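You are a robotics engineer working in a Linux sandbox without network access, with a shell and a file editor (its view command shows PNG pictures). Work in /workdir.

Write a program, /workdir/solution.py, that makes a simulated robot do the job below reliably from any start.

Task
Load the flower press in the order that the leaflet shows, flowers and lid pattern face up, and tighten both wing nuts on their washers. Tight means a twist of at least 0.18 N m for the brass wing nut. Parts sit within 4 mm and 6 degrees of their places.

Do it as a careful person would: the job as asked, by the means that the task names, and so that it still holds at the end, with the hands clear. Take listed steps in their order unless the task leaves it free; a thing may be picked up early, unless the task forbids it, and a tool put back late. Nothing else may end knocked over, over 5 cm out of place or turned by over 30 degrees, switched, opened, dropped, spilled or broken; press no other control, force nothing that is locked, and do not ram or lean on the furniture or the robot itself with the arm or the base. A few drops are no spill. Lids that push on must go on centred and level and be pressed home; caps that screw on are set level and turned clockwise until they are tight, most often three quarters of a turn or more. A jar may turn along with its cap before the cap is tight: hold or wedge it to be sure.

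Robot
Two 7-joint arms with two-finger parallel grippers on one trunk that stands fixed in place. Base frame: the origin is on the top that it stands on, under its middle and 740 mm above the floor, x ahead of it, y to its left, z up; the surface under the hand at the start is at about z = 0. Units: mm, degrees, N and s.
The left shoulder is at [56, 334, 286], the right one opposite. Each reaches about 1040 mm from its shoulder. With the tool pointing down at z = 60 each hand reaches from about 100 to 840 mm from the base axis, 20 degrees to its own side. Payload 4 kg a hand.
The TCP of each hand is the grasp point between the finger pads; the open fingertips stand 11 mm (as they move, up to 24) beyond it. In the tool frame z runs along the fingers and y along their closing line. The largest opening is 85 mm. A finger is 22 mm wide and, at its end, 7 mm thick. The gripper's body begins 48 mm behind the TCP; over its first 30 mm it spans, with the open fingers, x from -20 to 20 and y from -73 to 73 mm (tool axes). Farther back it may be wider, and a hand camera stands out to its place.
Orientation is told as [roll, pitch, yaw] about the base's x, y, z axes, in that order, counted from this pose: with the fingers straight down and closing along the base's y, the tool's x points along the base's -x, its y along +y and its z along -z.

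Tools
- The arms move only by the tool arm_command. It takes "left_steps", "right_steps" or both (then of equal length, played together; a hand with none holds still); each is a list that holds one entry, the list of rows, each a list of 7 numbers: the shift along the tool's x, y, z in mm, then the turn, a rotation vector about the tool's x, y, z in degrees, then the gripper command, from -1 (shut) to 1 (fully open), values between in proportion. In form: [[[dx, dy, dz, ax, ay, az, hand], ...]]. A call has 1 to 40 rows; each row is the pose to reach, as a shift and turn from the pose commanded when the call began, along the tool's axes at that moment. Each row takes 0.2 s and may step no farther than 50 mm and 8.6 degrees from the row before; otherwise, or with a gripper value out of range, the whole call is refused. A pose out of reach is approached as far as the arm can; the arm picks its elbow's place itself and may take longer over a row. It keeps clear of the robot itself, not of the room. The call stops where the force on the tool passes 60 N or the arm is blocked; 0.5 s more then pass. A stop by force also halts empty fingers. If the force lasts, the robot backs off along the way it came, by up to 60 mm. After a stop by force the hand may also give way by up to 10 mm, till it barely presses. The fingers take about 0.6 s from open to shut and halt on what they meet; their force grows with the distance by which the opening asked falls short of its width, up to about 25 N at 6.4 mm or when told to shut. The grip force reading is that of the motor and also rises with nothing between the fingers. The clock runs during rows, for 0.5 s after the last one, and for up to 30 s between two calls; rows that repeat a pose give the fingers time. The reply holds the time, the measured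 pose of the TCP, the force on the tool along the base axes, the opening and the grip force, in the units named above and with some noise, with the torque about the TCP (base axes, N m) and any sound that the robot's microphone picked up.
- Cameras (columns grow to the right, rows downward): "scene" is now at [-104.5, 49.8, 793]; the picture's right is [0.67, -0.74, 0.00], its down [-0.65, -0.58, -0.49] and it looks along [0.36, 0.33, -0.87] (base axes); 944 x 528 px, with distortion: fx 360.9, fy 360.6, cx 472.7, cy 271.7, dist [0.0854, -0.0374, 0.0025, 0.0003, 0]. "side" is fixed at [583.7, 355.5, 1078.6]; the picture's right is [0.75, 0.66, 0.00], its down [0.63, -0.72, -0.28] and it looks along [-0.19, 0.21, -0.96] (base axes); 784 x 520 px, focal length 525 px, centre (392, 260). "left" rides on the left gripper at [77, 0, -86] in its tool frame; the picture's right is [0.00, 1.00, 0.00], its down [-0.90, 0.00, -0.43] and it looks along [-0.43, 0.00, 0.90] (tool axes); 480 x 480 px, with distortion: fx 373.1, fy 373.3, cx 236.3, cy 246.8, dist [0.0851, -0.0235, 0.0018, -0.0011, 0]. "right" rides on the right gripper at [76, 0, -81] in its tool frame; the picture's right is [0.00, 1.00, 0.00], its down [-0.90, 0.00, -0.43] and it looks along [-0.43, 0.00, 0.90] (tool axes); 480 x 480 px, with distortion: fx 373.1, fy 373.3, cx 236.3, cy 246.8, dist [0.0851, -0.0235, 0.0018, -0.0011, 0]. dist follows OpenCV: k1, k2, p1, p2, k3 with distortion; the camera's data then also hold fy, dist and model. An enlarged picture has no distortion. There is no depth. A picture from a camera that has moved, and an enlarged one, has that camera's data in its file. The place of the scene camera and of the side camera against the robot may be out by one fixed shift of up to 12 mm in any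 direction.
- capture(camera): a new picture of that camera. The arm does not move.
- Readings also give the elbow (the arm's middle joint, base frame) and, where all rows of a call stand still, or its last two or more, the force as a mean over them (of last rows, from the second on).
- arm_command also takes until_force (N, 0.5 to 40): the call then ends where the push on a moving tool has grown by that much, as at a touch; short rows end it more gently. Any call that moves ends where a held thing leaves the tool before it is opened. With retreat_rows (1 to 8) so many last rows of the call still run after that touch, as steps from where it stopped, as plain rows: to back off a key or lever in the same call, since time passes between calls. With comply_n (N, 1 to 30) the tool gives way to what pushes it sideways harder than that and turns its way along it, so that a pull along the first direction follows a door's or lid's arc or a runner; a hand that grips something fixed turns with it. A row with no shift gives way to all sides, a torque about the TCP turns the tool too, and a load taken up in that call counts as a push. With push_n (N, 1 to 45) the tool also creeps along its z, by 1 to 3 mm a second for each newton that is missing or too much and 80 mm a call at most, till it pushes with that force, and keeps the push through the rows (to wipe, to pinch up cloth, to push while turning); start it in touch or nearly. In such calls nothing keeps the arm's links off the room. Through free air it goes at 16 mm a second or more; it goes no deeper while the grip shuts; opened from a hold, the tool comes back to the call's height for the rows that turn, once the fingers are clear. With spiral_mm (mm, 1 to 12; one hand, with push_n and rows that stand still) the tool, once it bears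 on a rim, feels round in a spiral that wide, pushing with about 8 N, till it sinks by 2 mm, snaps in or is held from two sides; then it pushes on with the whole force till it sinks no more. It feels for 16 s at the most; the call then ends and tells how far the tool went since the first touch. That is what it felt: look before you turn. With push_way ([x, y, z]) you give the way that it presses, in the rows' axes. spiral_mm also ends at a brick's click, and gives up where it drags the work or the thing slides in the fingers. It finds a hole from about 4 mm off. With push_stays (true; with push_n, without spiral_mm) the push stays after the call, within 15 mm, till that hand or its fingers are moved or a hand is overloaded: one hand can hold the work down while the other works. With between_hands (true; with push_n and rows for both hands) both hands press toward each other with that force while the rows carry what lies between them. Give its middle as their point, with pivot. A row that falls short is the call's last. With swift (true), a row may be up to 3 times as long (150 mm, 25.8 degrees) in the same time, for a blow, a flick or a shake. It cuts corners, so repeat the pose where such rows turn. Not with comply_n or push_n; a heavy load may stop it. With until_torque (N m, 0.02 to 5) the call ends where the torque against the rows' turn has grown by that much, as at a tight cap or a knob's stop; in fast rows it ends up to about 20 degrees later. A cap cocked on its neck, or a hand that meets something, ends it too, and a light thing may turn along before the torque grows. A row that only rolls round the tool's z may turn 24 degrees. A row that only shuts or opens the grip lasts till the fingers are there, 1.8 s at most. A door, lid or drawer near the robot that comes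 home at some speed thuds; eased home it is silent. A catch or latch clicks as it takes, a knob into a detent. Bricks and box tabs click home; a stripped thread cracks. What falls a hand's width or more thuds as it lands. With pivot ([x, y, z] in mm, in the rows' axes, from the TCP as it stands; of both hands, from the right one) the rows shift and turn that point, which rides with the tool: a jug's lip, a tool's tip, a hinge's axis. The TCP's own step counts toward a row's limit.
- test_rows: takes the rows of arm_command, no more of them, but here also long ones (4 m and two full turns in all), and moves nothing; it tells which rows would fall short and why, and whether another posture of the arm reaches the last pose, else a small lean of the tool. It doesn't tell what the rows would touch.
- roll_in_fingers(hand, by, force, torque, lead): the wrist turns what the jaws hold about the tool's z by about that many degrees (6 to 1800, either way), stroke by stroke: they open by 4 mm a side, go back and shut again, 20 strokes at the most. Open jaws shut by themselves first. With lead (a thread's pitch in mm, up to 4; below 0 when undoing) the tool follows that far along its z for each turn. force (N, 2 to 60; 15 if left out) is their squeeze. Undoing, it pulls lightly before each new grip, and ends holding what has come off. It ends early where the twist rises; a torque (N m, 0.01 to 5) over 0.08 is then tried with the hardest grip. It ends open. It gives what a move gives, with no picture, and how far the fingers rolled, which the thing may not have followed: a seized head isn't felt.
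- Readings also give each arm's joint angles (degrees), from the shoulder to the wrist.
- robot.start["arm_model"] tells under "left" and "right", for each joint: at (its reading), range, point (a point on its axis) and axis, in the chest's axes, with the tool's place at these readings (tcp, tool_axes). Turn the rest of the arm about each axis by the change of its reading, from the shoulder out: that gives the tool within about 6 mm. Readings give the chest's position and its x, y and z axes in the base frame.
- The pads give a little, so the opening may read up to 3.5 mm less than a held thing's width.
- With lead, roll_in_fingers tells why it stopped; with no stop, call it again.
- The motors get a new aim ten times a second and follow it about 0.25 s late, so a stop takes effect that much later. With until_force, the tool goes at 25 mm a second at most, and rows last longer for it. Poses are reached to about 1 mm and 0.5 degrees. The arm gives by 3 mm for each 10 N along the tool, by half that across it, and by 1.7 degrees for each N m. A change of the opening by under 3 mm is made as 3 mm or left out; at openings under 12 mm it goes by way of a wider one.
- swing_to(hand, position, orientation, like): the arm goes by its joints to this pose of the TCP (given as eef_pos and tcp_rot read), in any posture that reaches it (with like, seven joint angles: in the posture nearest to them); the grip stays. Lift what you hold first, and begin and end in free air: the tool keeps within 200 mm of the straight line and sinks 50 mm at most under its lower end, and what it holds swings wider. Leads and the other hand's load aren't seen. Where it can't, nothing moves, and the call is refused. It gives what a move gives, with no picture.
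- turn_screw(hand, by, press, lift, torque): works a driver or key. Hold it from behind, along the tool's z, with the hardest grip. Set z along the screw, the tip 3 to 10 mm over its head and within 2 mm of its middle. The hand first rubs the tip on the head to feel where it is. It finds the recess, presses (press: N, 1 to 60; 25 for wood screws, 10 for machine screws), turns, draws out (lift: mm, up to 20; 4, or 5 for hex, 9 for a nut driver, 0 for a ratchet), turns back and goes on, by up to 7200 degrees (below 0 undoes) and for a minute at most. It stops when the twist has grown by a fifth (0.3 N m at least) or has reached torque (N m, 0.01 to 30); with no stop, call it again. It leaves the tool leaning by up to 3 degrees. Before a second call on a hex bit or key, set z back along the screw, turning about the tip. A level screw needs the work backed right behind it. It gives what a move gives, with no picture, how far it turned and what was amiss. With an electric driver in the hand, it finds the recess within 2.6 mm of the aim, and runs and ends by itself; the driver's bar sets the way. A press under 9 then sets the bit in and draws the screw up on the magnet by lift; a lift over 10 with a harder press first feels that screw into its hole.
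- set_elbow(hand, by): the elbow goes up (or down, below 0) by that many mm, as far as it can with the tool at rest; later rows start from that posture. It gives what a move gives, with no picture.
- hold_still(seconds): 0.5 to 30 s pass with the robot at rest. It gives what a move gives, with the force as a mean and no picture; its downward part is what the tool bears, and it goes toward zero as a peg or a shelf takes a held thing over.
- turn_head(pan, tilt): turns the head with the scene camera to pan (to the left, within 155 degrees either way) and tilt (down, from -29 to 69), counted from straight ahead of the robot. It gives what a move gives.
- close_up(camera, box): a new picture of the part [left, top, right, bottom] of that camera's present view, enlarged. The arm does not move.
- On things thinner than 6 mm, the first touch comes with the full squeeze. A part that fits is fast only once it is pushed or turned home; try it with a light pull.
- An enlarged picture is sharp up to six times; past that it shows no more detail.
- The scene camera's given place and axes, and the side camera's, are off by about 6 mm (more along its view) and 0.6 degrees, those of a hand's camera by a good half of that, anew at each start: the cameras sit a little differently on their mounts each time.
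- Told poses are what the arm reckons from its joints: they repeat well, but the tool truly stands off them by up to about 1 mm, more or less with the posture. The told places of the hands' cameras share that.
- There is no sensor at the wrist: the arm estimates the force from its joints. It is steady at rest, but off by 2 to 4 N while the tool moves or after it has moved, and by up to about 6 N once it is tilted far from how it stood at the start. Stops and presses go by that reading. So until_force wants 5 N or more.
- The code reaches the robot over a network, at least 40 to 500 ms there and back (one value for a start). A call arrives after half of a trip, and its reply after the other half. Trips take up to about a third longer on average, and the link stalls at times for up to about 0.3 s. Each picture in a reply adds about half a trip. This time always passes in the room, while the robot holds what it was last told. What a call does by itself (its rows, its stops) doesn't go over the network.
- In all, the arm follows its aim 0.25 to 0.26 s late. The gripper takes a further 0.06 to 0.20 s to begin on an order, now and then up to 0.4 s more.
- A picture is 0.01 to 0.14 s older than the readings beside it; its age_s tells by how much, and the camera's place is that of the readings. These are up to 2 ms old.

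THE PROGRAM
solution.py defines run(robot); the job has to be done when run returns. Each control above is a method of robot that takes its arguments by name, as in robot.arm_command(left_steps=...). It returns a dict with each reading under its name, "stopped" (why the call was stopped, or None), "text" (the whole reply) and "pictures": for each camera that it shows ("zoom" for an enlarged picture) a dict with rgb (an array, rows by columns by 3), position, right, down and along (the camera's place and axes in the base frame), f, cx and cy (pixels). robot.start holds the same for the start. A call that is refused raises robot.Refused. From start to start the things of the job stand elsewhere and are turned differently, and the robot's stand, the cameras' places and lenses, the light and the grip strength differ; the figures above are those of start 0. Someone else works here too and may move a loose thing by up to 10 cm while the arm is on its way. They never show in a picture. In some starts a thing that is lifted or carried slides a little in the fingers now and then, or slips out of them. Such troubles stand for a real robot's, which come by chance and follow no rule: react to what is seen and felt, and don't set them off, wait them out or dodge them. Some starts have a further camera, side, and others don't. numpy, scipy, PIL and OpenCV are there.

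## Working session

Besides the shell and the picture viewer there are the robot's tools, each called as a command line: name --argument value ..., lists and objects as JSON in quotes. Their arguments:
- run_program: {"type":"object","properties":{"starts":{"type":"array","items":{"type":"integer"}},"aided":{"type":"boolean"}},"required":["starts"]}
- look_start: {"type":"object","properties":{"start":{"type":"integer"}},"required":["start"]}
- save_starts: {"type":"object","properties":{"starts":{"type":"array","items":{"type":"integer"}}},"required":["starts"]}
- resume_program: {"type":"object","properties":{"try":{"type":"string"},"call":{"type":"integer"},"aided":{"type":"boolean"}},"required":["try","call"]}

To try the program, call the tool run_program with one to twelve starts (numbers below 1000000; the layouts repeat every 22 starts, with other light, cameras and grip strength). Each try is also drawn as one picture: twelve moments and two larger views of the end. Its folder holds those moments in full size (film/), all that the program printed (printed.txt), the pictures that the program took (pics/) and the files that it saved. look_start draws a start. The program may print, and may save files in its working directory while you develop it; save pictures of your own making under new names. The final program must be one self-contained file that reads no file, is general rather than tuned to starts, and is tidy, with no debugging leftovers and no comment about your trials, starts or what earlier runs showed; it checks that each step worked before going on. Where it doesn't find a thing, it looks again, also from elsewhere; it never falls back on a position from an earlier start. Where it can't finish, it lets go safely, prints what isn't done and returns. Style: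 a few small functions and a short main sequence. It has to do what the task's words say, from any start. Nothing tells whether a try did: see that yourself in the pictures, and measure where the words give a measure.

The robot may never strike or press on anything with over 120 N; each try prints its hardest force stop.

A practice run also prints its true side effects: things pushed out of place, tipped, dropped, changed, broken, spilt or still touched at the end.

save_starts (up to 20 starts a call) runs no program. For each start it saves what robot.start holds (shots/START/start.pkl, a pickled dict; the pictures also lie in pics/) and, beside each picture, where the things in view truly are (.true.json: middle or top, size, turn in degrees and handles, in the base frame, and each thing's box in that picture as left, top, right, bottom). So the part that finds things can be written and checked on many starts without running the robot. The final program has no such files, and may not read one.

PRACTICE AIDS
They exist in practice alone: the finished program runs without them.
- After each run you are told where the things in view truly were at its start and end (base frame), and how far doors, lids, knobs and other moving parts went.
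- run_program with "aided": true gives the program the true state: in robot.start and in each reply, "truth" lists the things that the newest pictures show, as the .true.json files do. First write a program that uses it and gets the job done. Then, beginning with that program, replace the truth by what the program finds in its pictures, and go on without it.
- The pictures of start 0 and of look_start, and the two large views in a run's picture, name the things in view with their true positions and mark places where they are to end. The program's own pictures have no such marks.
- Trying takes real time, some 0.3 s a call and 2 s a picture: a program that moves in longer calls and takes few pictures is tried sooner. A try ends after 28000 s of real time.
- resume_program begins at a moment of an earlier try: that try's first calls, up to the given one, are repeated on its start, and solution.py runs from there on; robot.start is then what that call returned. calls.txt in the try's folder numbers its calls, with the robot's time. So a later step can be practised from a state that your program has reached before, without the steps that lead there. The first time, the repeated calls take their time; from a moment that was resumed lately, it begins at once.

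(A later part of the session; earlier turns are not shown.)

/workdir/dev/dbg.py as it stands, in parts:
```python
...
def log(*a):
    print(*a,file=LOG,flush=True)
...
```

```bash
cd /workdir; cat src/f_small.py src/g_washers.py
```

```text
# Seeing the washers and the wing nuts

WASHER_WIDTH, WASHER_THICKNESS = 20.0, 2.0
RIM = ring(WASHER_WIDTH / 2, UP * WASHER_THICKNESS, 48)
WASHER_CORNERS = np.vstack([RIM, RIM * [1, 1, 0]])
WASHER = Shape([RIM, ring(3.4, UP * WASHER_THICKNESS)], [WASHER_CORNERS], pitch=0.5)
DECK_TOP = Shape([rounded(DECK_LENGTH, DECK_WIDTH)], pitch=2.0)

SPAN, HUB_HEIGHT, LEAD_IN, PITCH = 34.0, 10.0, 4.0, 1.0
WING = np.array([(x, y, z) for x, z in ((4.8, 1.7), (12, 4.5), (16.5, 10), (17, 14.9), (15, 18), (11, 18), (4.8, 9))
                 for y in (-1.7, 1.7)])
HUB = np.vstack([ring(6.95, count=36), ring(6, UP * HUB_HEIGHT, 36)])
NUT = Shape([ring(6, UP * HUB_HEIGHT), ring(3.25, UP * HUB_HEIGHT)], [HUB, WING, WING * [-1, 1, 1]], pitch=0.5)
NUT_CORNERS = np.vstack(NUT.solids)
NUT_MIDDLE = UP * 9
HOVER = Pose([0, 0, -56])


def washer_spots(view):
    """Places where the picture shows a ring of a washer's size, taken to lie as high as the washers' ribs."""
    spots = seek(view, WASHER, [Pose(view.middle(RIB))], 330, 1.0)
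    return [spot.place for spot in spots if spot.support > 0.35][:6]


def washer_in(view, point, radius=8.0):
    """The steel washer that lies level or tipped near this point of a surface; its pose is that of its underside."""
    level = locate(view, WASHER, [Pose(point)], radius, 0.4, (2, 2, 0, 0, 0, 0))
    if level.support:
        level = refine([view], WASHER, level, (1, 1, 0, 0, 0, 0), 0.4, 0.2)
    if level.support > 0.75:
        return level
    poses = [Pose(view.slid(point, point[2] + tilt / 6), turn(spin(yaw) @ [tilt, 0, 0])) for yaw in range(0, 360, 45) for tilt in (22, 40)]
    tipped = locate(view, WASHER, poses, radius, 0.4, (2, 2, 0, 12, 12, 0))
    tipped = refine([view], WASHER, tipped, (1, 1, 0, 12, 12, 0), 0.8, 0.2) if tipped.support else tipped
    return tipped if tipped.support > level.support + 0.08 else level


def brass_spots(view):
    """The middles of nut-sized patches of brass colour, the largest first, taken to lie on the table."""
    centre = view.middle(7)
    x, y, colours, shows = view.plan(Pose(centre), [min(norm(centre - view.eye), 400)] * 2)
    red, green, blue = np.moveaxis(np.log(colours + 6), -1, 0)
    brass = shows & (green - blue > 0.5) & (green - blue > 1.2 * (red - green))
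    labels, _ = ndimage.label(ndimage.binary_dilation(brass, iterations=4))
    sizes = np.bincount(labels[brass], minlength=1)
    return [centre + [x[labels == k].mean(), y[labels == k].mean(), 0] for k in np.argsort(-sizes) if 12 < sizes[k] < 900][:8]


def nut_in(view, point, radius=14.0, known=None):
    """The wing nut near this point, lying or standing either way up; its pose is that of its seating face."""
    rough = [known] if known else []
    for tilt, count in ((95, 2), (117, 1), (0, 1), (180, 1)):
        poses = [Pose(point, spin(yaw) @ turn([tilt, 0, 0])) @ Pose(-NUT_MIDDLE) for yaw in np.arange(30) * (12 if tilt % 180 else 6)]
        found = seek(view, NUT, poses, radius + 9 * (tilt > 0), 0.5)[:count]
        rough += found + [pose.turned([-18, 0, 0]) for pose in found[:1] if tilt == 95]
    fits = [refine([view], NUT, pose, (4, 4, 4, 6, 6, 6), 2.5, 0.4) for pose in rough]
    fits = [refine([view], NUT, pose, (4, 4, 4, 6, 6, 6), 1.0, 0.25) for pose in fits if pose.support > 0.4]
    fits = [pose for pose in fits if abs(pose.at(NUT_MIDDLE)[2] - point[2]) < 18]
    return max(fits + [Pose(point)], key=lambda pose: pose.support * min(pose.seen + 0.4, 1))


def note_deck(bench, view):
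    """Note where the washers' block stands if all of it shows; its y axis points away from the leaflet."""
    for rough in find_rectangles(view, DECK, DECK_LENGTH, DECK_WIDTH)[:4]:
        deck = refine([view], DECK_TOP, rough, (4, 4, 0, 0, 0, 3), 5, 0.8)
        if deck.support > 0.88 and deck.seen > 0.9:
            bench.deck = deck.turned(UP * 180 * (deck.inverse().at(bench.press.place)[1] < 0))
            log('deck', ps(deck))


def resting_place(bench, view, spot, height=0.0):
    """The point on a spot's line of sight that lies this far over the lid, a rib, the washers' block or the table."""
    places = (view.slid(spot, level + height) for level in (bench.top, RIB, DECK, 0))
    return next(place for place in places if bench.intrusion(place[None] - UP * height) > -0.1)


def find_part(bench, end, spots_in, part_in, middle, half):
    """Search for a washer or nut for this bolt; tell its pose and the last picture of it.

    It has to show at one place from two sides, which its likeness on the leaflet does not."""
    def part_at(view, spot):
        place = resting_place(bench, view, spot, middle[2] * 0.7)
        part = part_in(bench.hand.enlarge(view, place, half), place)
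        log('part?', place, ps(part))
        return part

    def found(view):
        note_deck(bench, view)
        part = Pose(UP)
        for spot in sorted(spots_in(view), key=bench.clearance):
            if part.support < 0.7 and bench.bolt(-end).gap_to(Pose(view.slid(spot, bench.top + middle[2]))) > 15:
                part = max(part, part_at(view, spot), key=lambda pose: pose.support)
        if part.support < 0.55:
            return None
        view = bench.look_at(part.at(middle), 450, view.eye)
        note_deck(bench, view)
        again = part_at(view, part.at(middle))
        return (again, view) if again.support > 0.72 and again.gap_to(part) < 11 and again.place[2] < BOLT_TOP + 15 else None

    return bench.survey(found, bench.press.place if bench.left_at is None else np.append(bench.left_at[:2], 10))


def close_look(bench, point, half):
    """An enlarged picture round a point, less what the press hides of it."""
    close = bench.hand.enlarge(bench.hand.look(), point, half)
    if 0 < bench.clearance(point) < 45:
        along = np.clip(bench.press.inverse().at(point)[0] + np.array([-45, 45]), -89, 89)
        close.hide(bench.press.at(block(along, [-28, 28], [BASE, bench.top + 1])))
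    return close


def grip_worth(bench, grip, width, middle, play):
    """How well a grip suits the arm, clears the work within some play, has the part in sight and differs from failed ones."""
    cramp = max(bench.intrusion(grip.at(gripper_points(width, width + 14))) - play, 0)
    hidden = bench.intrusion(np.linspace(middle, (grip @ HOVER).at(bench.hand.camera.place), 30)) > 3
    return bench.merit(grip) - 8 * cramp - 25 * hidden - 14 * bench.missed_with(grip)


def check_part(bench, shape):
    """Measure how a washer or a nut sits in the fingers; tell the picture."""
    view = bench.hand.look()
    close = bench.hand.enlarge(view, (view.tool @ bench.held).at(bench.load.mean(0)), 23)
    bench.measure_held(close, shape, (2, 2, 2, 5, 5, 5), 0.18)
    return view


def put_on_bolt(bench, end, shape, depth):
    """Lower the held washer or nut over a bolt, to this far under its tip, and let it go."""
    hand = bench.hand
    tip, axes = bench.bolt(end), spin((hand.aim @ bench.held).yaw)

    def tool_at(height):
        return Pose(tip.place + UP * height, axes) @ bench.held.inverse()

    axes = max((spin(yaw) @ axes for yaw in sorted(range(-180, 180, 30), key=abs)),
               key=lambda turned: bench.merit(Pose(tip.place, turned) @ bench.held.inverse()))
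    for nudge in (0, 0, 0.9, -0.9):
        yaw, lean, _ = angles_of(tool_at(0).axes)
        hand.travel(tool_at(28) + spin(yaw)[:, 0] * lean / 1.8)
        view = check_part(bench, shape)
        tip = bolt_tip(hand, view, bench.bolt(end), 4.0)
        log('tip', tip.place - bench.bolt(end).place, round(tip.support, 2))
        if tip.support < 0.6:
            bench.find_press()
            tip = bench.bolt(end)
            continue
        tip = tip + hand.aim.axes[:, 0] * nudge
        hand.sink(tool_at(2))
        hand.feel(hand.trimmed(tool_at(-depth)), 6)
        say(hand, 'lowered')
        check_part(bench, shape)
        part = hand.now @ bench.held
        log('part', part.place - tip.place, round(part.tilt, 1))
        if part.place[2] < tip.place[2] - 2 and part.gap_to(tip) < 2:
            return bench.release(hand.gap + 12)
    raise Trouble('the part does not go over the bolt')


# Fitting the washers

def rim_grip(washer, yaw, lean):
    """A grip on a washer's rim: upright and well under it, or leaning, so that the fingertips' corners get down to it."""
    corner = [-1.5, 0, -1.8 - 2.2 * (washer.tilt > 10)] if lean else [11, 0, -4]
    return Pose(washer.place, spin(yaw)) @ Pose(corner, attitude(0, lean)) @ Pose([11, 0, -finger_length(WASHER_WIDTH)])


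def best_rim_grip(bench, washer, nuts):
    """The worth, yaw and lean of the plainest grip: upright only across the rib under a washer, and along a level diameter."""
    def worth(yaw, lean):
        grip = rim_grip(washer, yaw, lean)
        points = grip.at(gripper_points(WASHER_WIDTH, WASHER_WIDTH + 12))
        crowding = sum(max(21 - norm(points - nut, axis=1).min(), 0) for nut in nuts)
        return grip_worth(bench, grip, WASHER_WIDTH, washer.at(UP * 2), 2) - 5 * crowding - lean / 2

    tipped = washer.tilt > 10
    yaws = bearing(washer.axes[:, 2]) + np.array([0, 180]) if tipped else bench.deck.yaw + np.arange(0, 360, 15)
    choices = [(yaw, lean) for yaw in yaws for lean in (32, 46, 61)]
    choices += [(bench.deck.yaw + across, 0) for across in (90, 270) if not tipped and abs(washer.place[2] - RIB) < 1]
    return max((worth(*choice), *choice) for choice in choices)


def make_room(bench, washer):
    """Push the press a little way off a washer that lies close beside it."""
    local = bench.press.inverse().at(washer.place)
    edge = bench.press.at(np.clip(local, [-LENGTH / 2, -WIDTH / 2, 16], [LENGTH / 2, WIDTH / 2, 16]))
    away = spin(bearing(edge - washer.place))[:, 0]
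    starts = (Pose(edge - away * 17 + UP * finger_length(0), attitude(bearing(away) + flip)) for flip in (0, 180))
    bench.shove(max(starts, key=bench.merit), away * (46 - bench.clearance(washer.place)))
    bench.find_press()


def take_washer(bench, end):
    """Find a washer, measure it from close by and take it by its rim."""
    bench.hand.grip(WASHER_WIDTH + 12)
    washer, view = find_part(bench, end, washer_spots, washer_in, UP * 0, 22)
    nuts = brass_spots(view)
    if washer.place[2] < RIB and bench.clearance(washer.place) < 30 and best_rim_grip(bench, washer, nuts)[0] < -22:
        make_room(bench, washer)
    for _ in range(2):
        _, yaw, lean = best_rim_grip(bench, washer, nuts)
        bench.hand.travel(rim_grip(washer, yaw, lean) @ HOVER)
        close = close_look(bench, washer.place, 22)
        washer = washer_in(close, resting_place(bench, close, washer.place), 10)
        log('washer', ps(washer), 'grip', round(_), round(wrap(yaw - bench.deck.yaw)), lean, 'on deck', bench.deck.inverse().at(washer.place))
        expect(washer.support > 0.7, 'the washer is not where it was')
        if np.allclose(best_rim_grip(bench, washer, nuts)[1:], (yaw, lean), atol=8):
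            break
    bench.pinch(washer, WASHER_CORNERS, rim_grip(washer, yaw, lean), WASHER_WIDTH, 3.5, gaps=(22, 19, 16) if lean else (0,))


def fit_washer(bench, end):
    """Put a washer on a bolt and see that it lies flat on the lid."""
    if bench.left_at is None or not washer_is_on(bench, end):
        take_washer(bench, end)
        check_part(bench, WASHER)
        put_on_bolt(bench, end, WASHER, BOLT_TOP - bench.top - 5)
        expect(washer_is_on(bench, end), 'the washer does not lie round the bolt')


def washer_is_on(bench, end):
    """Whether a washer lies flat on the lid round this bolt."""
    view = bench.find_press()
    seat = bench.bolt(end, bench.top)
    washer = washer_in(bench.hand.enlarge(view, seat.place, 18), seat.place, 4)
    log('WASHER ON?', washer.place - seat.place, round(washer.support, 2))
    return washer.support > 0.6 and washer.tilt < 10 and norm(washer.place - seat.place) < 3
```

```bash
cd /workdir; cat src/h_nuts.py
```

```text
# Standing a wing nut up and setting it on its bolt

def settled(bench, view, nut):
    """The nut's pose slid along the line of sight until it rests on the surface that it is nearest to."""
    low = nut.at(NUT_CORNERS)[:, 2].min()
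    drop = min((level - low for level in (0, DECK, bench.press.place[2] + bench.top)), key=abs)
    return Pose(view.slid(nut.place, nut.place[2] + drop), nut.axes) if abs(drop) < 3 else nut


def measure_nut(bench, nut):
    """The loose nut near this pose, seen from where the hand is."""
    close = close_look(bench, nut.at(NUT_MIDDLE), 32)
    seen = nut_in(close, nut.at(NUT_MIDDLE), 12, nut)
    log('nut', ps(seen))
    if seen.support < 0.8:
        save(close, 'nutbad', guess=_pl(nut))
    expect(seen.support > 0.6, 'the nut is not where it was')
    return settled(bench, close, seen if seen.axes[:, 0] @ nut.axes[:, 0] > 0 else seen.turned(UP * 180))


def close_in(bench, nut, grip_for):
    """Hover a little way behind the grip for a nut, and measure the nut until both agree."""
    for _ in range(3):
        grip = grip_for(nut)
        expect(bench.hand.ease(grip) > -3, 'the nut is out of reach as it lies')
        bench.hand.travel(grip @ HOVER)
        nut = measure_nut(bench, nut)
        change = grip.inverse() @ grip_for(nut)
        if norm(change.place) < 6 and norm(turn_of(change.axes)) < 8:
            return nut
        expect(norm(turn_of(change.axes)) < 30, 'the nut does not lie as it did')
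    raise Trouble('the nut does not keep still')


def top_grip(nut, twist, lean, shift):
    """A grip from above, turned by this much from the line of the wings; also the width and the depth that it takes."""
    corners, yaw = nut.at(NUT_CORNERS), nut.yaw + 90 + twist
    across = corners @ spin(yaw)[:, 1]
    middle = (corners[across < across.min() + 1].mean(0) + corners[across > across.max() - 1].mean(0)) / 2
    height = max(corners[:, 2].min() + 0.5 + abs(lean) / 5, middle[2] - 8)
    tips = Pose([*middle[:2], height], attitude(yaw, lean)) + spin(yaw)[:, 0] * shift
    return tips @ Pose([0, 0, -finger_length(np.ptp(across))]), np.ptp(across), middle[2] - height


def best_top_grip(bench, nut, twists):
    """The plainest twist, lean and shift whose grip clears the press, has the nut in sight and has not failed before."""
    def worth(twist, lean, shift):
        grip, width, _ = top_grip(nut, twist, lean, shift)
        return grip_worth(bench, grip, width, nut.at(NUT_MIDDLE), 1) - abs(wrap(twist, 180)) / 3.5 - abs(lean) / 2 - abs(shift) / 2

    return max(((twist, lean, shift) for twist in twists for lean in (0, 12, -12) for shift in (0, 5, -5)), key=lambda choice: worth(*choice))


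def take_from_above(bench, nut, twists):
    choice = best_top_grip(bench, nut, twists)
    log('twist', np.round(choice))
    bench.hand.grip(top_grip(nut, *choice)[1] + 10)
    nut = close_in(bench, nut, lambda nut: top_grip(nut, *choice)[0])
    grip, width, depth = top_grip(nut, *choice)
    bench.pinch(nut, NUT_CORNERS, grip, width, depth - 1)


def leaning_grip(nut):
    """The grip on a lying nut's wing tips from which the hand can stand it up."""
    corner = Pose(nut.at(UP * 14.5), attitude(bearing(nut.axes[:, 2]), 50)).lifted_to(nut.at(NUT_CORNERS)[:, 2].min() + 1)
    return corner @ Pose([11, 0, -finger_length(SPAN)])


def over_lid(bench, end, axes):
    """The tool's pose with these axes that holds the nut just over the middle of the lid, a little towards one end."""
    nut = Pose([0, 0, 0], axes) @ bench.held
    fingertips = block([-11, 11], [0], [finger_length(bench.hand.gap)]) @ axes.T
    low = np.vstack([nut.at(NUT_CORNERS), fingertips])[:, 2].min()
    return Pose(bench.press.at([15 * end, 0, bench.top + 0.6 - low]) - nut.at(NUT_MIDDLE) * [1, 1, 0], axes)


def set_down(bench, pose):
    """Lower the held nut to the lid, let it go and draw back; tell how it was laid and how it lies."""
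    hand = bench.hand
    hand.travel(pose + UP * 20)
    hand.feel(hand.trimmed(pose), 6)
    say(hand, 'set down')
    expect(bench.holds(), 'the nut has slipped out of the fingers')
    laid = hand.now @ bench.held
    bench.release(SPAN + 11)
    hand.move(hand.aim @ Pose([0, 0, -45]), step=15)
    return laid, measure_nut(bench, laid)


def lay_on_lid(bench, end, nut):
    """Bring a nut to the lid: upright, or lying with its wings level and to a side from which the hand can lean in."""
    def worth(pose):
        laid = pose @ bench.held
        grips = [leaning_grip(Pose(laid.place, spin(play) @ laid.axes)) for play in (-20, 20) if laid.tilt > 45]
        return min(bench.merit(grip) for grip in grips + [pose]) + sum(bench.hand.ease(grip) for grip in grips) / 100

    for _ in range(4):
        take_from_above(bench, nut, [*range(0, 360, 30), *(bench.press.yaw - nut.yaw + np.arange(0, 360, 90))])
        lean = angles_of(bench.hand.aim.axes)[1]
        held = Pose(UP, attitude(0, lean)) @ bench.held
        lean -= np.copysign(np.clip(held.tilt - 92, 0, 30), held.axes[0, 2]) * (bench.hand.gap > SPAN - 2)
        bench.find_press()
        laid, nut = set_down(bench, max((over_lid(bench, end, attitude(yaw, lean)) for yaw in range(0, 360, 10)), key=worth))
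        if nut.tilt < 15 or nut.tilt < 104 and nut.axes[:, 2] @ laid.axes[:, 2] > 0.93:
            return nut
    raise Trouble('the nut does not lie as it is laid')


def stand_up(bench, end, nut):
    """Take a nut that lies on the lid with the hand leaning one way, and set it down with the hand leaning the other."""
    nut = close_in(bench, nut, leaning_grip)
    bench.pinch(nut, NUT_CORNERS, leaning_grip(nut), SPAN, 2.5)
    check_part(bench, NUT)
    yaw, lean, _ = angles_of(bench.hand.aim.axes)
    lean = max(lean - (bench.hand.aim @ bench.held).tilt + 10, -40)
    poses = (over_lid(bench, end, attitude(yaw + k, lean)) for k in sorted(range(-180, 180, 15), key=abs))
    _, nut = set_down(bench, max(poses, key=bench.merit))
    expect(nut.tilt < 15, 'the nut did not stay upright')
    return nut


def fit_nut(bench, end):
    """Find a wing nut, get it upright and set it on a bolt."""
    if bench.left_at is not None and nut_on(bench, end):
        return
    nut, _ = find_part(bench, end, brass_spots, nut_in, NUT_MIDDLE, 36)
    nut = lay_on_lid(bench, end, nut)
    take_from_above(bench, stand_up(bench, end, nut) if nut.tilt > 45 else nut, (0, 180))
    check_part(bench, NUT)
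    expect((bench.hand.aim @ bench.held).tilt < 15, 'the nut did not stay upright')
    put_on_bolt(bench, end, NUT, LEAD_IN - 0.4)
    expect(nut_on(bench, end), 'the nut does not stand on the bolt')


def nut_on(bench, end):
    """The nut that stands on this bolt, or None."""
    view = bench.find_press()
    guess = bench.bolt(end, BOLT_TOP - LEAD_IN - 3)
    nut = nut_in(bench.hand.enlarge(view, guess.at(NUT_MIDDLE), 28), guess.at(NUT_MIDDLE), 6)
    log('NUT ON?', ps(nut), nut.place - guess.place)
    return nut if nut.support > 0.6 and nut.tilt < 8 and nut.gap_to(guess) < 3 and nut.place[2] < BOLT_TOP - 2 else None


# Tightening

PUSH, TIGHT, LEAST_TIGHT = 40.0, 0.36, 0.25


def on_wings(nut, turned=0.0, depth=-1.5, lean=(0, 0, 0)):
    """The tool's pose with the wings between the fingertips, which are aimed this far under the top of the hub."""
    hub = Pose(nut.place + UP * (HUB_HEIGHT - depth), turn(lean) @ attitude(nut.yaw - turned))
    return hub @ Pose([0, 0, -finger_length(4)])


def reach_over(bench, end):
    """Measure the nut on a bolt from close by, and bring the open fingers round it with half a turn to go."""
    hand, nut = bench.hand, nut_on(bench, end)
    expect(nut, 'there is no nut on the bolt')
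    flip = max((0, 180), key=lambda flip: min(hand.ease(on_wings(nut, flip + turned)) for turned in range(0, 181, 15)))
    nut = nut.turned(UP * flip)
    hand.grip(SPAN + 11)
    hand.travel(on_wings(nut) + UP * 45)
    nut = refine([close_look(bench, nut.at(NUT_MIDDLE), 26)], NUT, nut, (2, 2, 2, 2, 2, 4), 2.5, 0.25)
    log('over', ps(nut))
    expect(nut.support > 0.6, 'the nut is not where it was')
    nut = Pose(nut.place, spin(nut.yaw))
    hand.sink(on_wings(nut))
    return nut


def shut_on_wings(hand):
    hand.grip(0)
    expect(2 < hand.gap < 6, 'the fingers have not shut on the wings')


def let_go_of_wings(hand, nut, turned):
    """Take the weight off before opening, and open wide before rising."""
    hand.move(on_wings(nut, turned, 1), step=6)
    hand.grip(SPAN + 11)


def swing_back(hand, nut):
    """Go back by half a turn with the fingers open; tell the nut's pose one stroke further down."""
    nut, turned = nut + UP * -PITCH / 2, wrap(nut.yaw - angles_of(hand.aim.axes)[0] - 90) + 90
    hand.play([on_wings(nut, angle) for angle in (*np.linspace(turned, 0, 9), 0)])
    return nut


def free_stroke(hand, nut):
    """Half a turn of a nut that runs freely, under a light push that keeps the press still."""
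    shut_on_wings(hand)
    hand.play([on_wings(nut, turned, 5.5) for turned in (0, *np.linspace(0, 180, 9), 180)])
    say(hand, 'free')
    let_go_of_wings(hand, nut, 180)


def follow_press(bench, end, nut):
    """Look past the fingers at the lid, to see how far the press has turned along with the nut; tell its yaw."""
    view, lid = bench.hand.look(), Pose(UP)
    pivot = Pose(nut.place, bench.press.axes).lifted_to(bench.press.place[2] + bench.top)
    for angle in (0, -3, -6, -10, -14, -19):
        if lid.support < 0.9:
            fit = refine([view], LID, pivot.turned(UP * angle) @ Pose([-end * HOLE, 0, 0]), (1, 1, 0, 0, 0, 2), 2.5, 0.8)
            lid = max(lid, fit, key=lambda pose: pose.support)
    log('   lid', round(wrap(lid.yaw - pivot.yaw), 1), round(lid.support, 2), round(lid.seen, 2))
    if lid.support > 0.78:
        bench.press = lid + UP * -bench.top
    return bench.press.yaw


def net_twist(twists):
    """The last readings of the twist, less what they were while the nut ran freely."""
    return np.mean(twists[-3:]) - np.clip(np.median(twists), -0.2, 0.1)


def firm_stroke(bench, end, nut, twists):
    """Up to half a turn in small steps, noting the twist; tell whether the nut is tight.

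    The hand bears down hard and leans towards the far end of the press, so that the table's friction holds it."""
    hand, give, lean = bench.hand, np.zeros(3), bench.press.axes[:, 1] * -3 * end
    yaw = follow_press(bench, end, nut)
    shut_on_wings(hand)
    try:
        for turned in [0] * 5 + list(range(10, 181, 10)):
            give += (hand.force - UP * PUSH) / [3, 3, 4] * (0.3 if turned else 1)
            expect(not hand.move(on_wings(nut, turned, 0, lean) + give, step=4), 'the hand was stopped on the nut')
            twists += [hand.torque[2]] if turned else []
            log('  firm', turned, hand.force, hand.torque[2], give, hand.gap, round(wrap(angles_of(hand.now.axes)[0] - nut.yaw + turned), 1))
            if net_twist(twists) > TIGHT:
                return True
            if turned and turned % 20 == 0 and abs(wrap(follow_press(bench, end, nut) - yaw)) > 6:
                expect(net_twist(twists) > LEAST_TIGHT, 'the press turns along before the nut is tight')
                return True
        return False
    finally:
        hand.move(on_wings(nut, turned - 10, 0, lean) + give)
        let_go_of_wings(hand, nut, turned - 10)


def tighten_nut(bench, end):
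    """Run a nut down its bolt and tighten it on its washer."""
    hand, twists = bench.hand, [0.0, 0.0]
    nut = reach_over(bench, end)
    seat = bench.press.place[2] + bench.top + WASHER_THICKNESS
    while min(nut.place[2], BOLT_TOP - LEAD_IN) > seat + 1.7 * PITCH:
        free_stroke(hand, nut)
        follow_press(bench, end, nut)
        nut = swing_back(hand, nut)
    ck(bench, f'rundown{end}')
    for _ in range(7):
        if firm_stroke(bench, end, nut, twists):
            nut = nut_on(bench, end)
            expect(nut and nut.place[2] < seat + 2, 'the nut does not sit down on its washer')
            bench.posts[end] = SPAN / 2 + 2, seat + 20
            return print(f'A wing nut is tight at {net_twist(twists):.2f} N m.')
        nut = swing_back(hand, nut)
    raise Trouble('the nut does not get tight')
```

```bash
cd /workdir; c(){ sed 's/ypr//g; s/  */ /g; s/np.float64//g' | cut -c1-${1:-170}; }; grep -n "DONE\|TROUBLE\|INJECT" runs/040_start1/log.txt | c 130 | tail -48; cat dev/x9.py dev/dbg.py
```

```text
21:DONE find the press 48.1
35:DONE load layer 1 (card) 97.6
58:DONE load layer 2 (daisy) 159.6
72:DONE load layer 3 (card) 209.5
86:DONE load layer 4 (fern) 256.5
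100:DONE load layer 5 (card) 303.6
114:DONE load layer 6 (viola) 348.1
120:INJECT 8 [450.7, 616.3, 118.4]
121:TROUBLE the part has slipped out of the fingers 380.5 injected: the held thing left the tool
137:DONE load layer 7 (card) 433.9
151:DONE load layer 8 (lid) 478.4
165:INJECT 4 [404.8, 550.4, 113.0]
166:TROUBLE the part has slipped out of the fingers 520.7 injected: the held thing left the tool
182:TROUBLE the arm does not get there 587.3 None
203:DONE fit the first washer 664.4
215:INJECT 3 [445.8, 518.7, 113.2]
216:TROUBLE the part has slipped out of the fingers 704.5 injected: the held thing left the tool
239:DONE fit the second washer 801.2
246:INJECT 4 [413.3, 569.1, 131.3]
247:TROUBLE the part has slipped out of the fingers 841.4 injected: the held thing left the tool
278:DONE set on the first wing nut 977.9
356:DONE tighten the first wing nut 1213.4
363:TROUBLE the fingers met something beside the part 1254.4 stopped in row 6 (left hand): the force on the tool changed by as muc
371:TROUBLE the fingers met something beside the part 1290.2 stopped in row 5 (left hand): the force on the tool changed by as muc
379:TROUBLE the fingers met something beside the part 1326.5 stopped in row 6 (left hand): the force on the tool changed by as muc
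388:INJECT 6 [424.8, 639.0, 145.4]
389:TROUBLE the part has slipped out of the fingers 1380.6 injected: the held thing left the tool
426:DONE set on the second wing nut 1550.3
534:TROUBLE the press turns along before the nut is tight 1829.8 None
547:TROUBLE the press turns along before the nut is tight 1879.6 None
560:TROUBLE the press turns along before the nut is tight 1919.4 None
573:TROUBLE the press turns along before the nut is tight 1959.2 None
586:TROUBLE the press turns along before the nut is tight 1999.2 None
599:TROUBLE the press turns along before the nut is tight 2039.0 None
612:TROUBLE the press turns along before the nut is tight 2078.7 None
625:TROUBLE the press turns along before the nut is tight 2119.2 None
638:TROUBLE the press turns along before the nut is tight 2159.3 None
import zlib
class Inj:
    """dev only: lets the held thing fall at a random row of the carry"""
    def __init__(s,robot):
        s.r=robot; s.count=None; s.rng=np.random.default_rng(zlib.crc32(robot.start['pictures']['scene']['rgb'].tobytes())+SEED)
    def __getattr__(s,k): return getattr(s.r,k)
    def arm_command(s,**kw):
        key=[k for k in kw if k.endswith('_steps')][0]; rows=kw[key][0]; side=key.split('_')[0]
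        if s.count is not None and s.bench.holds() and len(rows)>3 and 'until_force' not in kw:
            if s.count<len(rows)-2:
                k=s.count; s.count=None; g=rows[0][6]; op=min((s.bench.hand.gap+22)/42.5-1,1)
                rows=rows[:k]+[r[:6]+[op] for r in rows[k:k+2]]
                s.r.arm_command(**{key:[rows]})
                s.r.hold_still(seconds=0.5)
                rep=dict(s.r.arm_command(**{key:[[[0,0,0,0,0,0,g]]]}))
                rep['stopped']='injected: the held thing left the tool'
                log('INJECT',k,rep[side+'_eef_pos'])
                return rep
            s.count-=len(rows)-2
        return s.r.arm_command(**kw)
SEED=0

def run(robot):
    robot=Inj(robot)
    side = 'left' if robot.start['pictures']['scene']['along'][1] > 0 else 'right'
    bench = robot.bench = Bench(Hand(robot, side))
    steps = steps_of_job(bench)
    while steps:
        n=steps[0][0]; R=robot.rng
        robot.count=None
        if 'washer' in n: robot.count=int(R.integers(2,8))
        elif 'set on' in n: robot.count=int(R.integers(2,12)) if R.random()<0.7 else int(R.integers(12,50))
        elif 'layer' in n and R.random()<0.35: robot.count=int(R.integers(2,30))
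        if not achieve(bench, steps[0][1]): break
        log('DONE', steps[0][0], bench.hand.reply['time'])
        steps.pop(0)
        ck(bench, f'left{len(steps)}')
    robot.count=None
    bench.look_at(bench.press.place,380)


import pickle as _pk
np.set_printoptions(precision=2,suppress=True,linewidth=200)
_N=[0]
def save(view,name,**extra):
    _N[0]+=1
    d={k:v for k,v in view.__dict__.items() if k not in('colour','clear')}
    d.update(tool=(view.tool.place,view.tool.axes),told=(view.told.place,view.told.axes),**extra)
    _pk.dump(d,open(f'v{_N[0]:03d}_{name}.pkl','wb'))
LOG=open('log.txt','w')
def log(*a):
    print(*a,file=LOG,flush=True)
def ps(p): return f'{p.place} ypr{angles_of(p.axes@DOWNWARD)} s{p.support:.2f}/{p.seen:.2f}'
def say(h,tag):
    log(f"{h.reply['time']:.0f}s",tag,h.now.place,angles_of(h.now.axes).round(1),'err',h.now.place-h.aim.place,'gap',h.gap,'F',h.force,'T',h.torque,'q',h.joints.round().astype(int),(h.reply["stopped"] or "")[:100],"OOR"*("out of reach" in h.reply["text"]))
def _pl(p): return None if p is None else [p.place.tolist(),np.asarray(p.axes).tolist()]
def _up(p): return None if p is None else Pose(p[0],np.array(p[1]))
def ck(b,name):
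    h=b.hand
    d=dict(side=h.side,shoulder=h.shoulder.tolist(),mount=h.mount.tolist(),camera=_pl(h.camera),aim=_pl(h.aim),aim_gap=h.aim_gap,time=h.reply['time'],bench={})
    for k,v in b.__dict__.items():
        if isinstance(v,Pose): d['bench'][k]=('P',_pl(v))
        elif isinstance(v,(set,dict)): d['bench'][k]=('V',v)
        elif isinstance(v,np.ndarray): d['bench'][k]=('A',v.tolist())
        elif isinstance(v,(int,float,str,type(None))): d['bench'][k]=('V',float(v) if isinstance(v,float) else v)
    h.note(h.robot.hold_still(seconds=0.5))
    d['time']=h.reply['time']
    open(f'ck_{name}.txt','w').write(repr(d))
def resume(robot,d):
    h=Hand.__new__(Hand);h.robot=robot;h.side=d['side'];h.sign=1 if h.side=='left' else -1
    h.shoulder=np.array(d['shoulder']);h.burden=np.zeros((1,3));h.mount=np.array(d['mount']);h.camera=_up(d['camera'])
    h.note(robot.hold_still(seconds=0.5));h.aim=_up(d['aim']) or h.now;h.aim_gap=d['aim_gap']
    b=Bench(h)
    for k,(t,v) in d['bench'].items(): setattr(b,k,_up(v) if t=='P' else np.array(v) if t=='A' else v)
    return b
```

```bash
cd /workdir; c(){ sed 's/ypr//g; s/  */ /g; s/np.float64//g' | cut -c1-${1:-170}; }; sed -n 410,560p runs/040_start1/log.txt | grep -v "free" | c 120
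```

```text
1490s gripped [445.1 642. 77.1] [130.5 50. 0.1] err [-0.22 0.09 -0.09] gap 34.1 F [2.3 3.3 4.5] T [ 0.16 0.69 -0.61] q [
held [0.2 0.34 0.33] [ 0.66 -0.15 0.16] 0.84 0.86 34.1 -1 -25
1504s set down [473.2 632.2 81.5] [-169.2 -35.8 0.3] err [-0.05 0.31 -0.12] gap 34.1 F [2.5 1.7 1.7] T [0.05 0.34 0.02] 
nut [457.02 629.07 52.72] [100.75 0.01 0.38] s0.95/1.00
twist [0 0 0]
nut [457.05 629.19 53.44] [-79.23 0.08 0.42] s0.95/1.00
1530s at grip [457.3 629.6 80.1] [10.6 0. -0.1] err [-0.05 -0.07 -0.23] gap 44.9 F [1.6 0.9 2.2] T [ 0.01 0.42 -0.09] q 
1532s gripped [457.4 629.7 80.4] [10.6 0. -0.1] err [0.05 0.03 0.07] gap 33.6 F [1.5 1.1 2.5] T [ 0.01 0.41 -0.08] q [ -
held [-0.43 -0.52 0.39] [-0.08 -0.21 -0.04] 0.94 0.8 33.6 0 0
held [-0.01 0.1 -0.15] [ 0.02 0.01 -0.01] 0.95 0.8 33.6 0 0
tip [-0.21 -0.46 0. ] 0.92
1545s lowered [497. 670.4 89.1] [10.5 0.4 -0.2] err [ 0.16 -0.11 -0.05] gap 33.6 F [1.4 1. 2.4] T [ 0.01 0.32 -0.05] q [
held [-0.01 -0.05 0.05] [ 0.07 0.07 -0.1 ] 0.95 0.8 33.6 0 0
part [-0.24 -0.31 -3.36] 0.2
top [446.06 618.22 52.7 ] [45.97 0. 0. ] s0.98/1.00
NUT ON? [496.76 670.33 60.87] [100.61 0.13 -0.32] s0.96/1.00 [-0.04 -0.37 2.77]
DONE set on the second wing nut 1550.3
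top [446.23 618.25 52.7 ] [46.03 0. 0. ] s0.99/1.00
NUT ON? [496.88 670.43 60.65] [100.63 0.05 -0.35] s0.95/1.00 [-0.03 -0.36 2.55]
over [496.36 671.01 61.05] [-79.34 0.21 -0.08] s0.95/1.00
 lid -0.1 0.86 0.56
 lid 0.2 0.85 0.56
 lid -0.1 0.84 0.56
 lid -0.1 0.88 0.57
 lid -0.1 0.87 0.56
 lid -0.0 0.88 0.55
 lid -0.2 0.87 0.55
 lid -0.0 0.85 0.55
 lid -0.5 0.86 0.54
 lid -0.5 0.85 0.54
 lid -0.2 0.98 0.34
 firm 0 [-3.1 -4.2 17.6] -0.26 [ 0.6 0.13 -9.47] 3.1 -0.2
 firm 0 [-2.4 -1.9 25.3] -0.23 [ -0.43 -1.27 -15.07] 3.1 -0.2
 firm 0 [-2.6 -2.4 31.5] -0.21 [ -1.23 -1.9 -18.75] 3.1 -0.2
 firm 0 [-2. -2.1 34.5] -0.21 [ -2.1 -2.7 -20.88] 3.6 -0.2
 firm 0 [-1.1 -1.4 35.6] -0.21 [ -2.77 -3.4 -22.25] 3.6 -0.2
 firm 10 [-0.7 -2.1 36. ] -0.05 [ -2.88 -3.54 -22.58] 3.1 -0.1
 firm 20 [-2.9 -2.2 36.2] -0.17 [ -2.95 -3.75 -22.88] 3.1 -0.2
 lid -0.0 1.0 0.17
 firm 30 [-2.1 0.1 35. ] -0.1 [ -3.24 -3.97 -23.16] 3.1 -0.2
 firm 40 [-0.5 -0.6 38.5] -0.17 [ -3.45 -3.96 -23.54] 3.1 -0.3
 lid 0.3 0.95 0.16
 firm 50 [-2.9 -1.7 36.2] -0.28 [ -3.5 -4.02 -23.65] 3.1 -0.1
 firm 60 [-1. 0.1 35.3] -0.18 [ -3.79 -4.19 -23.94] 3.1 -0.2
 lid -0.1 0.97 0.16
 firm 70 [-0.5 0. 34.7] -0.14 [ -3.89 -4.18 -24.29] 3.1 -0.1
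 firm 80 [-0.3 -0.8 37.1] -0.21 [ -3.94 -4.18 -24.69] 3.1 -0.3
 lid 0.0 0.99 0.17
 firm 90 [-2.5 0.4 38.6] -0.08 [ -3.97 -4.26 -24.91] 3.1 0.0
 firm 100 [ 0.9 -0.1 37.6] -0.04 [ -4.22 -4.22 -25.01] 3.1 -0.1
 lid 0.2 0.92 0.21
 firm 110 [-1.2 0.3 36.2] -0.08 [ -4.13 -4.23 -25.19] 3.1 -0.1
 firm 120 [-1.6 0.3 36.7] -0.15 [ -4.25 -4.2 -25.48] 3.1 -0.2
 lid -0.2 0.83 0.33
 firm 130 [-2.7 0.1 36.1] -0.04 [ -4.41 -4.17 -25.72] 3.1 -0.2
 firm 140 [-1.9 -1.2 37.2] -0.08 [ -4.68 -4.16 -26.02] 3.1 0.0
 lid -0.2 0.96 0.41
 firm 150 [ 0. 1. 37.3] -0.26 [ -4.87 -4.28 -26.23] 3.1 -0.2
 firm 160 [-2.9 1. 37.1] -0.26 [ -4.87 -4.18 -26.43] 3.1 0.2
 lid -0.1 0.95 0.48
 firm 170 [-2. 1. 37.6] -0.2 [ -5.16 -4.08 -26.65] 3.1 0.2
 firm 180 [ 0.3 -0.2 37.6] -0.18 [ -5.36 -3.98 -26.83] 3.1 -0.1
 lid 0.0 0.9 0.48
 lid -0.3 0.99 0.34
 firm 0 [-2.9 -3.1 18. ] -0.12 [ 0.47 -0.1 -10.03] 3.1 0.0
 firm 0 [-2.5 -2.4 25.8] -0.12 [ -0.5 -1.13 -15.53] 3.1 0.0
 firm 0 [-1.9 -2. 30.3] -0.12 [ -1.33 -1.93 -19.07] 3.6 0.0
 firm 0 [-1.4 -1.6 35. ] -0.1 [ -1.97 -2.6 -21.5 ] 3.6 0.0
 firm 0 [-1.7 -2.1 36.8] -0.11 [ -2.43 -3.13 -22.75] 3.6 0.0
 firm 10 [ 2.1 0.5 37.1] -0.07 [ -2.6 -3.34 -22.99] 3.6 0.1
 firm 20 [-1.6 -0.1 35.8] 0.1 [ -2.39 -3.29 -23.21] 3.1 0.0
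 lid -0.1 1.0 0.17
 firm 30 [-1.2 -0.8 38. ] -0.14 [ -2.55 -3.3 -23.52] 3.1 -0.1
 firm 40 [ 0.9 0.6 38. ] -0.16 [ -2.67 -3.38 -23.67] 3.1 0.1
 lid 0.3 0.94 0.16
 firm 50 [-1.9 -1.3 38.5] -0.09 [ -2.58 -3.32 -23.82] 3.1 0.2
 firm 60 [ 1.4 -3.3 39.4] -0.08 [ -2.77 -3.45 -23.94] 3.1 -0.2
 lid -0.1 1.0 0.17
 firm 70 [-1.6 -1. 39.1] -0.24 [ -2.63 -3.78 -23.98] 3.1 -0.2
 firm 80 [-0.6 -4. 38.5] -0.11 [ -2.79 -3.88 -24.05] 3.1 -0.1
 lid 0.0 0.99 0.17
 firm 90 [-0.3 0.7 36.7] -0.04 [ -2.85 -4.28 -24.16] 3.1 0.0
 firm 100 [ 1.7 0.7 38.3] -0.14 [ -2.88 -4.21 -24.41] 3.1 0.0
 lid 0.3 0.91 0.19
 firm 110 [-1.4 -1.5 38. ] 0.05 [ -2.71 -4.14 -24.54] 3.1 0.1
 firm 120 [-0.3 0.9 40.3] -0.29 [ -2.85 -4.29 -24.69] 3.1 -0.1
 lid -0.3 0.85 0.31
 firm 130 [-0.2 -1.6 37. ] -0.03 [ -2.88 -4.2 -24.66] 3.1 -0.1
 firm 140 [-1.4 -1.2 35.6] -0.11 [ -2.9 -4.36 -24.89] 3.1 -0.1
 lid -0.2 0.96 0.39
 firm 150 [-1. -3. 39.9] -0.06 [ -3.04 -4.48 -25.22] 3.1 0.1
 firm 160 [-2.1 -0.9 38.5] -0.29 [ -3.14 -4.78 -25.23] 3.1 -0.2
 lid 0.1 0.94 0.47
 firm 170 [-1.2 -0.4 40.8] -0.11 [ -3.35 -4.87 -25.34] 3.1 0.1
 firm 180 [-1.8 0.5 38.6] 0.11 [ -3.47 -4.91 -25.28] 3.1 0.3
 lid -0.1 0.89 0.48
 lid 0.0 0.99 0.34
 firm 0 [-2.5 -4.5 17.8] -0.28 [ 0.87 1. -9.57] 3.1 -0.3
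 firm 0 [-3.7 -3.6 24.9] -0.29 [ 0.03 -0.5 -15.12] 3.1 -0.2
 firm 0 [-2.2 -2.4 30.9] -0.28 [ -1.2 -1.7 -18.9] 3.1 -0.2
 firm 0 [-1.3 -1.8 34. ] -0.27 [ -1.93 -2.5 -21.17] 3.6 -0.2
 firm 0 [-0.3 -1. 36.9] -0.29 [ -2.37 -3.1 -22.67] 3.6 -0.2
 firm 10 [ 2.3 -0.9 35.1] 0.0 [ -2.4 -3.2 -22.91] 3.6 0.1
 firm 20 [-1.6 1. 36.2] 0.1 [ -2.17 -3.29 -23.27] 3.6 0.4
 lid -0.2 0.99 0.17
 firm 30 [ 0.6 -0.3 37.5] 0.18 [ -2.33 -3.19 -23.56] 3.6 0.3
 firm 40 [ 0.2 -0.6 38.2] 0.15 [ -2.27 -3.22 -23.75] 3.6 0.7
 lid 0.1 0.97 0.15
 firm 50 [-1.7 -1.7 39.2] 0.28 [ -2.25 -3.28 -23.88] 3.6 0.8
 firm 60 [-0.2 -0.2 36.4] 0.12 [ -2.42 -3.45 -23.94] 3.6 0.6
 lid -0.8 0.95 0.17
 firm 70 [ 0.1 -3.5 37.7] 0.14 [ -2.44 -3.47 -24.21] 3.6 0.8
 firm 80 [-1.7 0.1 37. ] 0.18 [ -2.43 -3.82 -24.38] 4.1 0.8
 lid -5.2 0.95 0.16
TROUBLE the press turns along before the nut is tight 1829.8 None
top [439.98 624.91 52.7 ] [39.14 0. 0. ] s0.99/1.00
NUT ON? [495.91 670.8 55.42] [30.18 0.12 0.42] s0.94/1.00 [-0.69 -0.19 -2.68]
over [495.9 670.94 55.61] [30.1 0.08 -0.09] s0.95/1.00
 lid 0.2 1.0 0.59
 firm 0 [-3.5 -1.3 17.4] 0.1 [ 0.73 -0.13 -9.25] 3.1 -0.1
 firm 0 [-0.5 -1.2 23.5] 0.13 [ -0.43 -0.57 -14.9 ] 3.1 -0.2
 firm 0 [-1.9 -2.4 30.1] 0.14 [ -0.6 -0.97 -19.02] 3.1 -0.2
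 firm 0 [-2.2 -1.4 33.4] 0.12 [ -1.23 -1.77 -21.5 ] 3.1 -0.1
 firm 0 [-3. -0.7 36. ] 0.07 [ -1.97 -2.23 -23.15] 3.1 -0.1
 firm 10 [-1.4 -2.2 32.5] 0.24 [ -2.27 -2.3 -23.45] 4.1 0.4
 firm 20 [-2.9 -1.2 36. ] 0.11 [ -2.41 -2.52 -24.01] 4.8 0.8
 lid -14.0 1.0 0.57
TROUBLE the press turns along before the nut is tight 1879.6 None
top [429.65 637.29 52.7 ] [27.75 0. 0. ] s0.99/1.00
NUT ON? [494.02 670.93 55.03] [19.56 0.22 -0.45] s0.95/1.00 [-0.23 -0.35 -3.07]
over [493.9 670.81 55.48] [19.72 0.15 -0.11] s0.95/1.00
 lid 0.1 1.0 0.59
 firm 0 [-5. -3.1 16.5] -0.08 [ 0.8 0.13 -9.47] 3.1 -0.3
 firm 0 [-0.6 -0.8 24. ] -0.12 [ -0.87 -0.9 -15.35] 3.1 -0.3
 firm 0 [-2.3 -2.2 30.6] -0.15 [ -1.07 -1.17 -19.35] 3.1 -0.4
 firm 0 [-2.3 -2.8 34.5] -0.16 [ -1.83 -1.9 -21.7 ] 3.1 -0.4
 firm 0 [-2. -2.2 36.1] -0.17 [ -2.6 -2.83 -23.08] 3.1 -0.4
 firm 10 [-2.9 -1. 34.3] 0.1 [ -2.8 -3.05 -23.37] 4.1 0.5
 firm 20 [ 0.3 -0.4 34.2] 0.01 [ -3.09 -3.15 -23.8 ] 5.3 0.8
 lid -11.2 1.0 0.56
TROUBLE the press turns along before the nut is tight 1919.4 None
```

```bash
cd /workdir; cat dev/firm.py; cat > dev/t60.py <<'E'
import re,sys,glob,numpy as np
def nums(s): return [float(x) for x in re.findall(r'-?\d+\.?\d*(?:e-?\d+)?',s.replace('np.float64',''))]
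for f in sorted(glob.glob('runs/03[2-9]_start*/log.txt')+glob.glob('runs/04*_start*/log.txt')):
    L=open(f).read().split('\n'); py=None; tw=[]; 
    for i,l in enumerate(L):
        if l.startswith(('top','bolts')): py=nums(l)[3]
        if l.startswith('over'): ny=nums(l)[3]; tw=[]; rec=[]; lids=[]; pyy=py
        if l.startswith('  firm'):
            n=nums(l); 
            if n[0]>0: tw.append(n[4]); rec.append((n[0],n[3]))
        if l.startswith('   lid') and tw: lids.append(nums(l)[0])
        if tw and (l.startswith('DONE tighten') or l.startswith('TROUBLE')):
            base=np.clip(np.median([0,0]+tw),-.2,.1)
            print(f.split('/')[1], l[13:19] if l[0]=='D' else 'TROUBLE','wings',round((ny-rec[-1][0]-pyy+90)%180-90),'turned',rec[-1][0],'F',rec[-1][1],'base %.2f'%base,' '.join('%.2f'%(t-base) for t in tw[-9:]),'lid',lids[-3:])
            tw=[]
            if l[0]=='T': break
E
python dev/t60.py
```

```text
import re,sys
for f in sys.argv[1:]:
    out=[]
    for l in open(f):
        m=re.match(r'\s+firm (\d+) \[([^]]*)\] (\S+) \[[^]]*\] (\S+) (\S+)',l)
        if m:
            if m[1]!='0': out.append(f'{m[1]}:{float(m[3]):.2f}')
            elif out[-1:]!=['|']: out.append('|')
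        m=re.match(r'\s+lid (\S+) (\S+)',l)
        if m: out.append(f'[{m[1]}/{m[2]}]')
        if l.startswith('DONE tighten') or l.startswith('TROUBLE') and out:
            print(f[5:16],l.strip()[:40],' '.join(out[-46:]));out=[]
032_start1 the fi wings 79 turned 100.0 F 40.3 base -0.12 0.13 0.14 0.14 0.42 0.41 0.54 0.45 0.57 0.60 lid [-0.1, -0.8, 2.6]
032_start1 the se wings 0 turned 180.0 F 34.0 base -0.10 0.23 0.27 0.52 0.51 0.29 0.30 0.52 0.45 0.56 lid [-9.4, -5.4, -1.5]
032_start10 the fi wings -80 turned 80.0 F 42.5 base 0.05 0.01 0.06 0.11 0.25 0.25 0.23 0.36 0.46 0.45 lid [0.0, -0.5, -1.0]
032_start10 the se wings -80 turned 80.0 F 39.5 base 0.10 -0.06 -0.01 0.09 0.14 0.22 0.29 0.27 0.31 0.46 lid [-0.1, 0.0, -0.4]
032_start11 the fi wings -51 turned 50.0 F 38.5 base 0.06 0.06 0.05 -0.05 0.08 0.17 0.11 0.32 0.40 0.39 lid [0.2, -1.2, -0.3]
032_start11 the se wings -70 turned 70.0 F 35.8 base 0.07 0.09 -0.04 0.12 0.11 0.21 0.27 0.30 0.35 0.46 lid [-0.6, 0.5, 1.3]
032_start2 the fi wings -61 turned 60.0 F 39.1 base 0.08 -0.07 -0.04 -0.10 0.19 0.24 0.18 0.33 0.35 0.36 lid [0.2, -1.7, -0.7]
032_start2 the se wings -80 turned 80.0 F 38.3 base 0.10 -0.11 0.10 0.19 0.19 0.26 0.22 0.28 0.38 0.46 lid [-0.3, -0.8, -1.9]
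032_start3 the fi wings -51 turned 50.0 F 39.4 base 0.10 0.23 0.17 0.26 0.25 0.41 lid [-0.1, -0.7]
032_start3 the se wings -60 turned 60.0 F 37.5 base 0.10 0.01 0.08 0.07 0.09 0.14 0.19 0.34 0.33 0.44 lid [0.2, -0.9, -1.4]
032_start4 the fi wings -80 turned 80.0 F 39.3 base 0.08 0.07 0.03 0.08 0.24 0.22 0.21 0.29 0.39 0.43 lid [-0.3, -0.4, -1.6]
032_start4 the se wings -80 turned 80.0 F 38.3 base 0.04 0.04 0.17 0.08 0.20 0.32 0.31 0.38 0.34 0.43 lid [-0.2, -0.5, -0.5]
036_start17 the fi wings 76 turned 150.0 F 40.9 base -0.04 0.57 0.20 0.40 0.44 0.32 0.45 0.37 0.49 0.56 lid [-3.3, 4.3, 4.9]
036_start17 the se wings -31 turned 100.0 F 40.0 base -0.11 -0.04 0.09 0.13 0.30 0.11 0.31 0.37 0.40 0.67 lid [-0.6, -0.7, -6.9]
036_start21 the fi wings -4 turned 80.0 F 39.5 base -0.01 -0.01 0.08 0.21 0.30 0.36 0.33 0.40 0.36 0.57 lid [-0.9, -0.2, -0.3]
036_start38 the fi wings 24 turned 60.0 F 38.4 base 0.10 0.07 -0.08 -0.04 0.00 0.18 0.19 0.38 0.22 0.35 lid [-0.9, 0.0, 2.1]
036_start5 the fi wings 0 turned 70.0 F 39.3 base 0.02 -0.18 0.00 0.12 0.18 0.17 0.17 0.32 0.37 0.52 lid [-1.4, -1.4, -1.5]
036_start5 the se wings 11 turned 50.0 F 39.0 base 0.08 0.06 0.07 -0.01 0.08 0.16 0.25 0.27 0.41 0.36 lid [1.8, -1.1, 0.1]
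036_start8 the fi wings 62 turned 60.0 F 40.3 base 0.05 -0.05 0.01 0.04 0.14 0.21 0.23 0.36 0.26 0.44 lid [0.5, 4.7, -1.2]
036_start8 the se wings 30 turned 90.0 F 39.0 base 0.10 0.04 -0.06 0.16 0.12 0.23 0.27 0.20 0.36 0.35 lid [-0.2, -0.0, -0.4]
039_start19 the fi wings 51 turned 50.0 F 41.4 base 0.10 -0.12 -0.01 0.03 0.18 0.22 0.15 0.31 0.33 0.58 lid [0.3, -2.0, -0.1]
039_start19 the se wings 38 turned 60.0 F 39.1 base 0.10 -0.05 -0.01 0.15 0.05 0.17 0.19 0.52 0.37 0.50 lid [0.2, -0.4, -0.1]
039_start20 the fi wings 85 turned 80.0 F 39.9 base 0.08 0.07 0.08 0.12 0.22 0.29 0.33 0.34 0.35 0.56 lid [-0.5, -0.3, -0.7]
039_start20 the se wings 78 turned 80.0 F 38.1 base 0.08 -0.11 0.02 0.07 0.15 0.34 0.33 0.34 0.39 0.56 lid [0.1, -0.0, -0.4]
039_start7 the fi wings 66 turned 80.0 F 39.2 base 0.03 0.09 0.07 0.25 0.15 0.35 0.24 0.30 0.52 0.38 lid [-0.9, -0.1, -0.3]
039_start7 the se wings 81 turned 70.0 F 39.9 base 0.00 0.00 0.18 0.25 0.31 0.15 0.27 0.21 0.38 0.55 lid [-0.4, -0.3, -0.5]
040_start1 the fi wings -31 turned 80.0 F 39.7 base -0.12 0.14 0.14 -0.01 0.26 0.24 0.23 0.40 0.33 0.53 lid [-1.5, -0.2, -0.3]
040_start1 TROUBLE wings -25 turned 80.0 F 37.0 base -0.08 0.19 0.08 0.18 0.26 0.23 0.36 0.20 0.22 0.26 lid [0.1, -0.8, -5.2]
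040_start11 the fi wings -57 turned 60.0 F 39.5 base 0.04 -0.04 -0.02 0.03 0.21 0.19 0.25 0.42 0.39 0.38 lid [0.1, -3.7, 0.1]
040_start11 the se wings -83 turned 90.0 F 37.9 base 0.08 0.13 0.25 0.11 0.29 0.22 0.35 0.26 0.43 0.42 lid [0.1, -1.0, -2.2]
040_start12 the fi wings -90 turned 80.0 F 41.3 base 0.08 0.11 0.18 0.20 0.32 0.19 0.30 0.31 0.32 0.52 lid [-1.4, -0.4, -0.7]
040_start9 the fi wings 48 turned 80.0 F 38.0 base 0.00 -0.08 0.06 0.14 0.03 0.17 0.24 0.34 0.32 0.43 lid [-0.2, -0.1, -0.1]
040_start9 the se wings 37 turned 90.0 F 35.9 base 0.00 -0.01 0.08 0.17 0.13 0.29 0.21 0.38 0.42 0.44 lid [-0.1, -0.1, -0.2]
```

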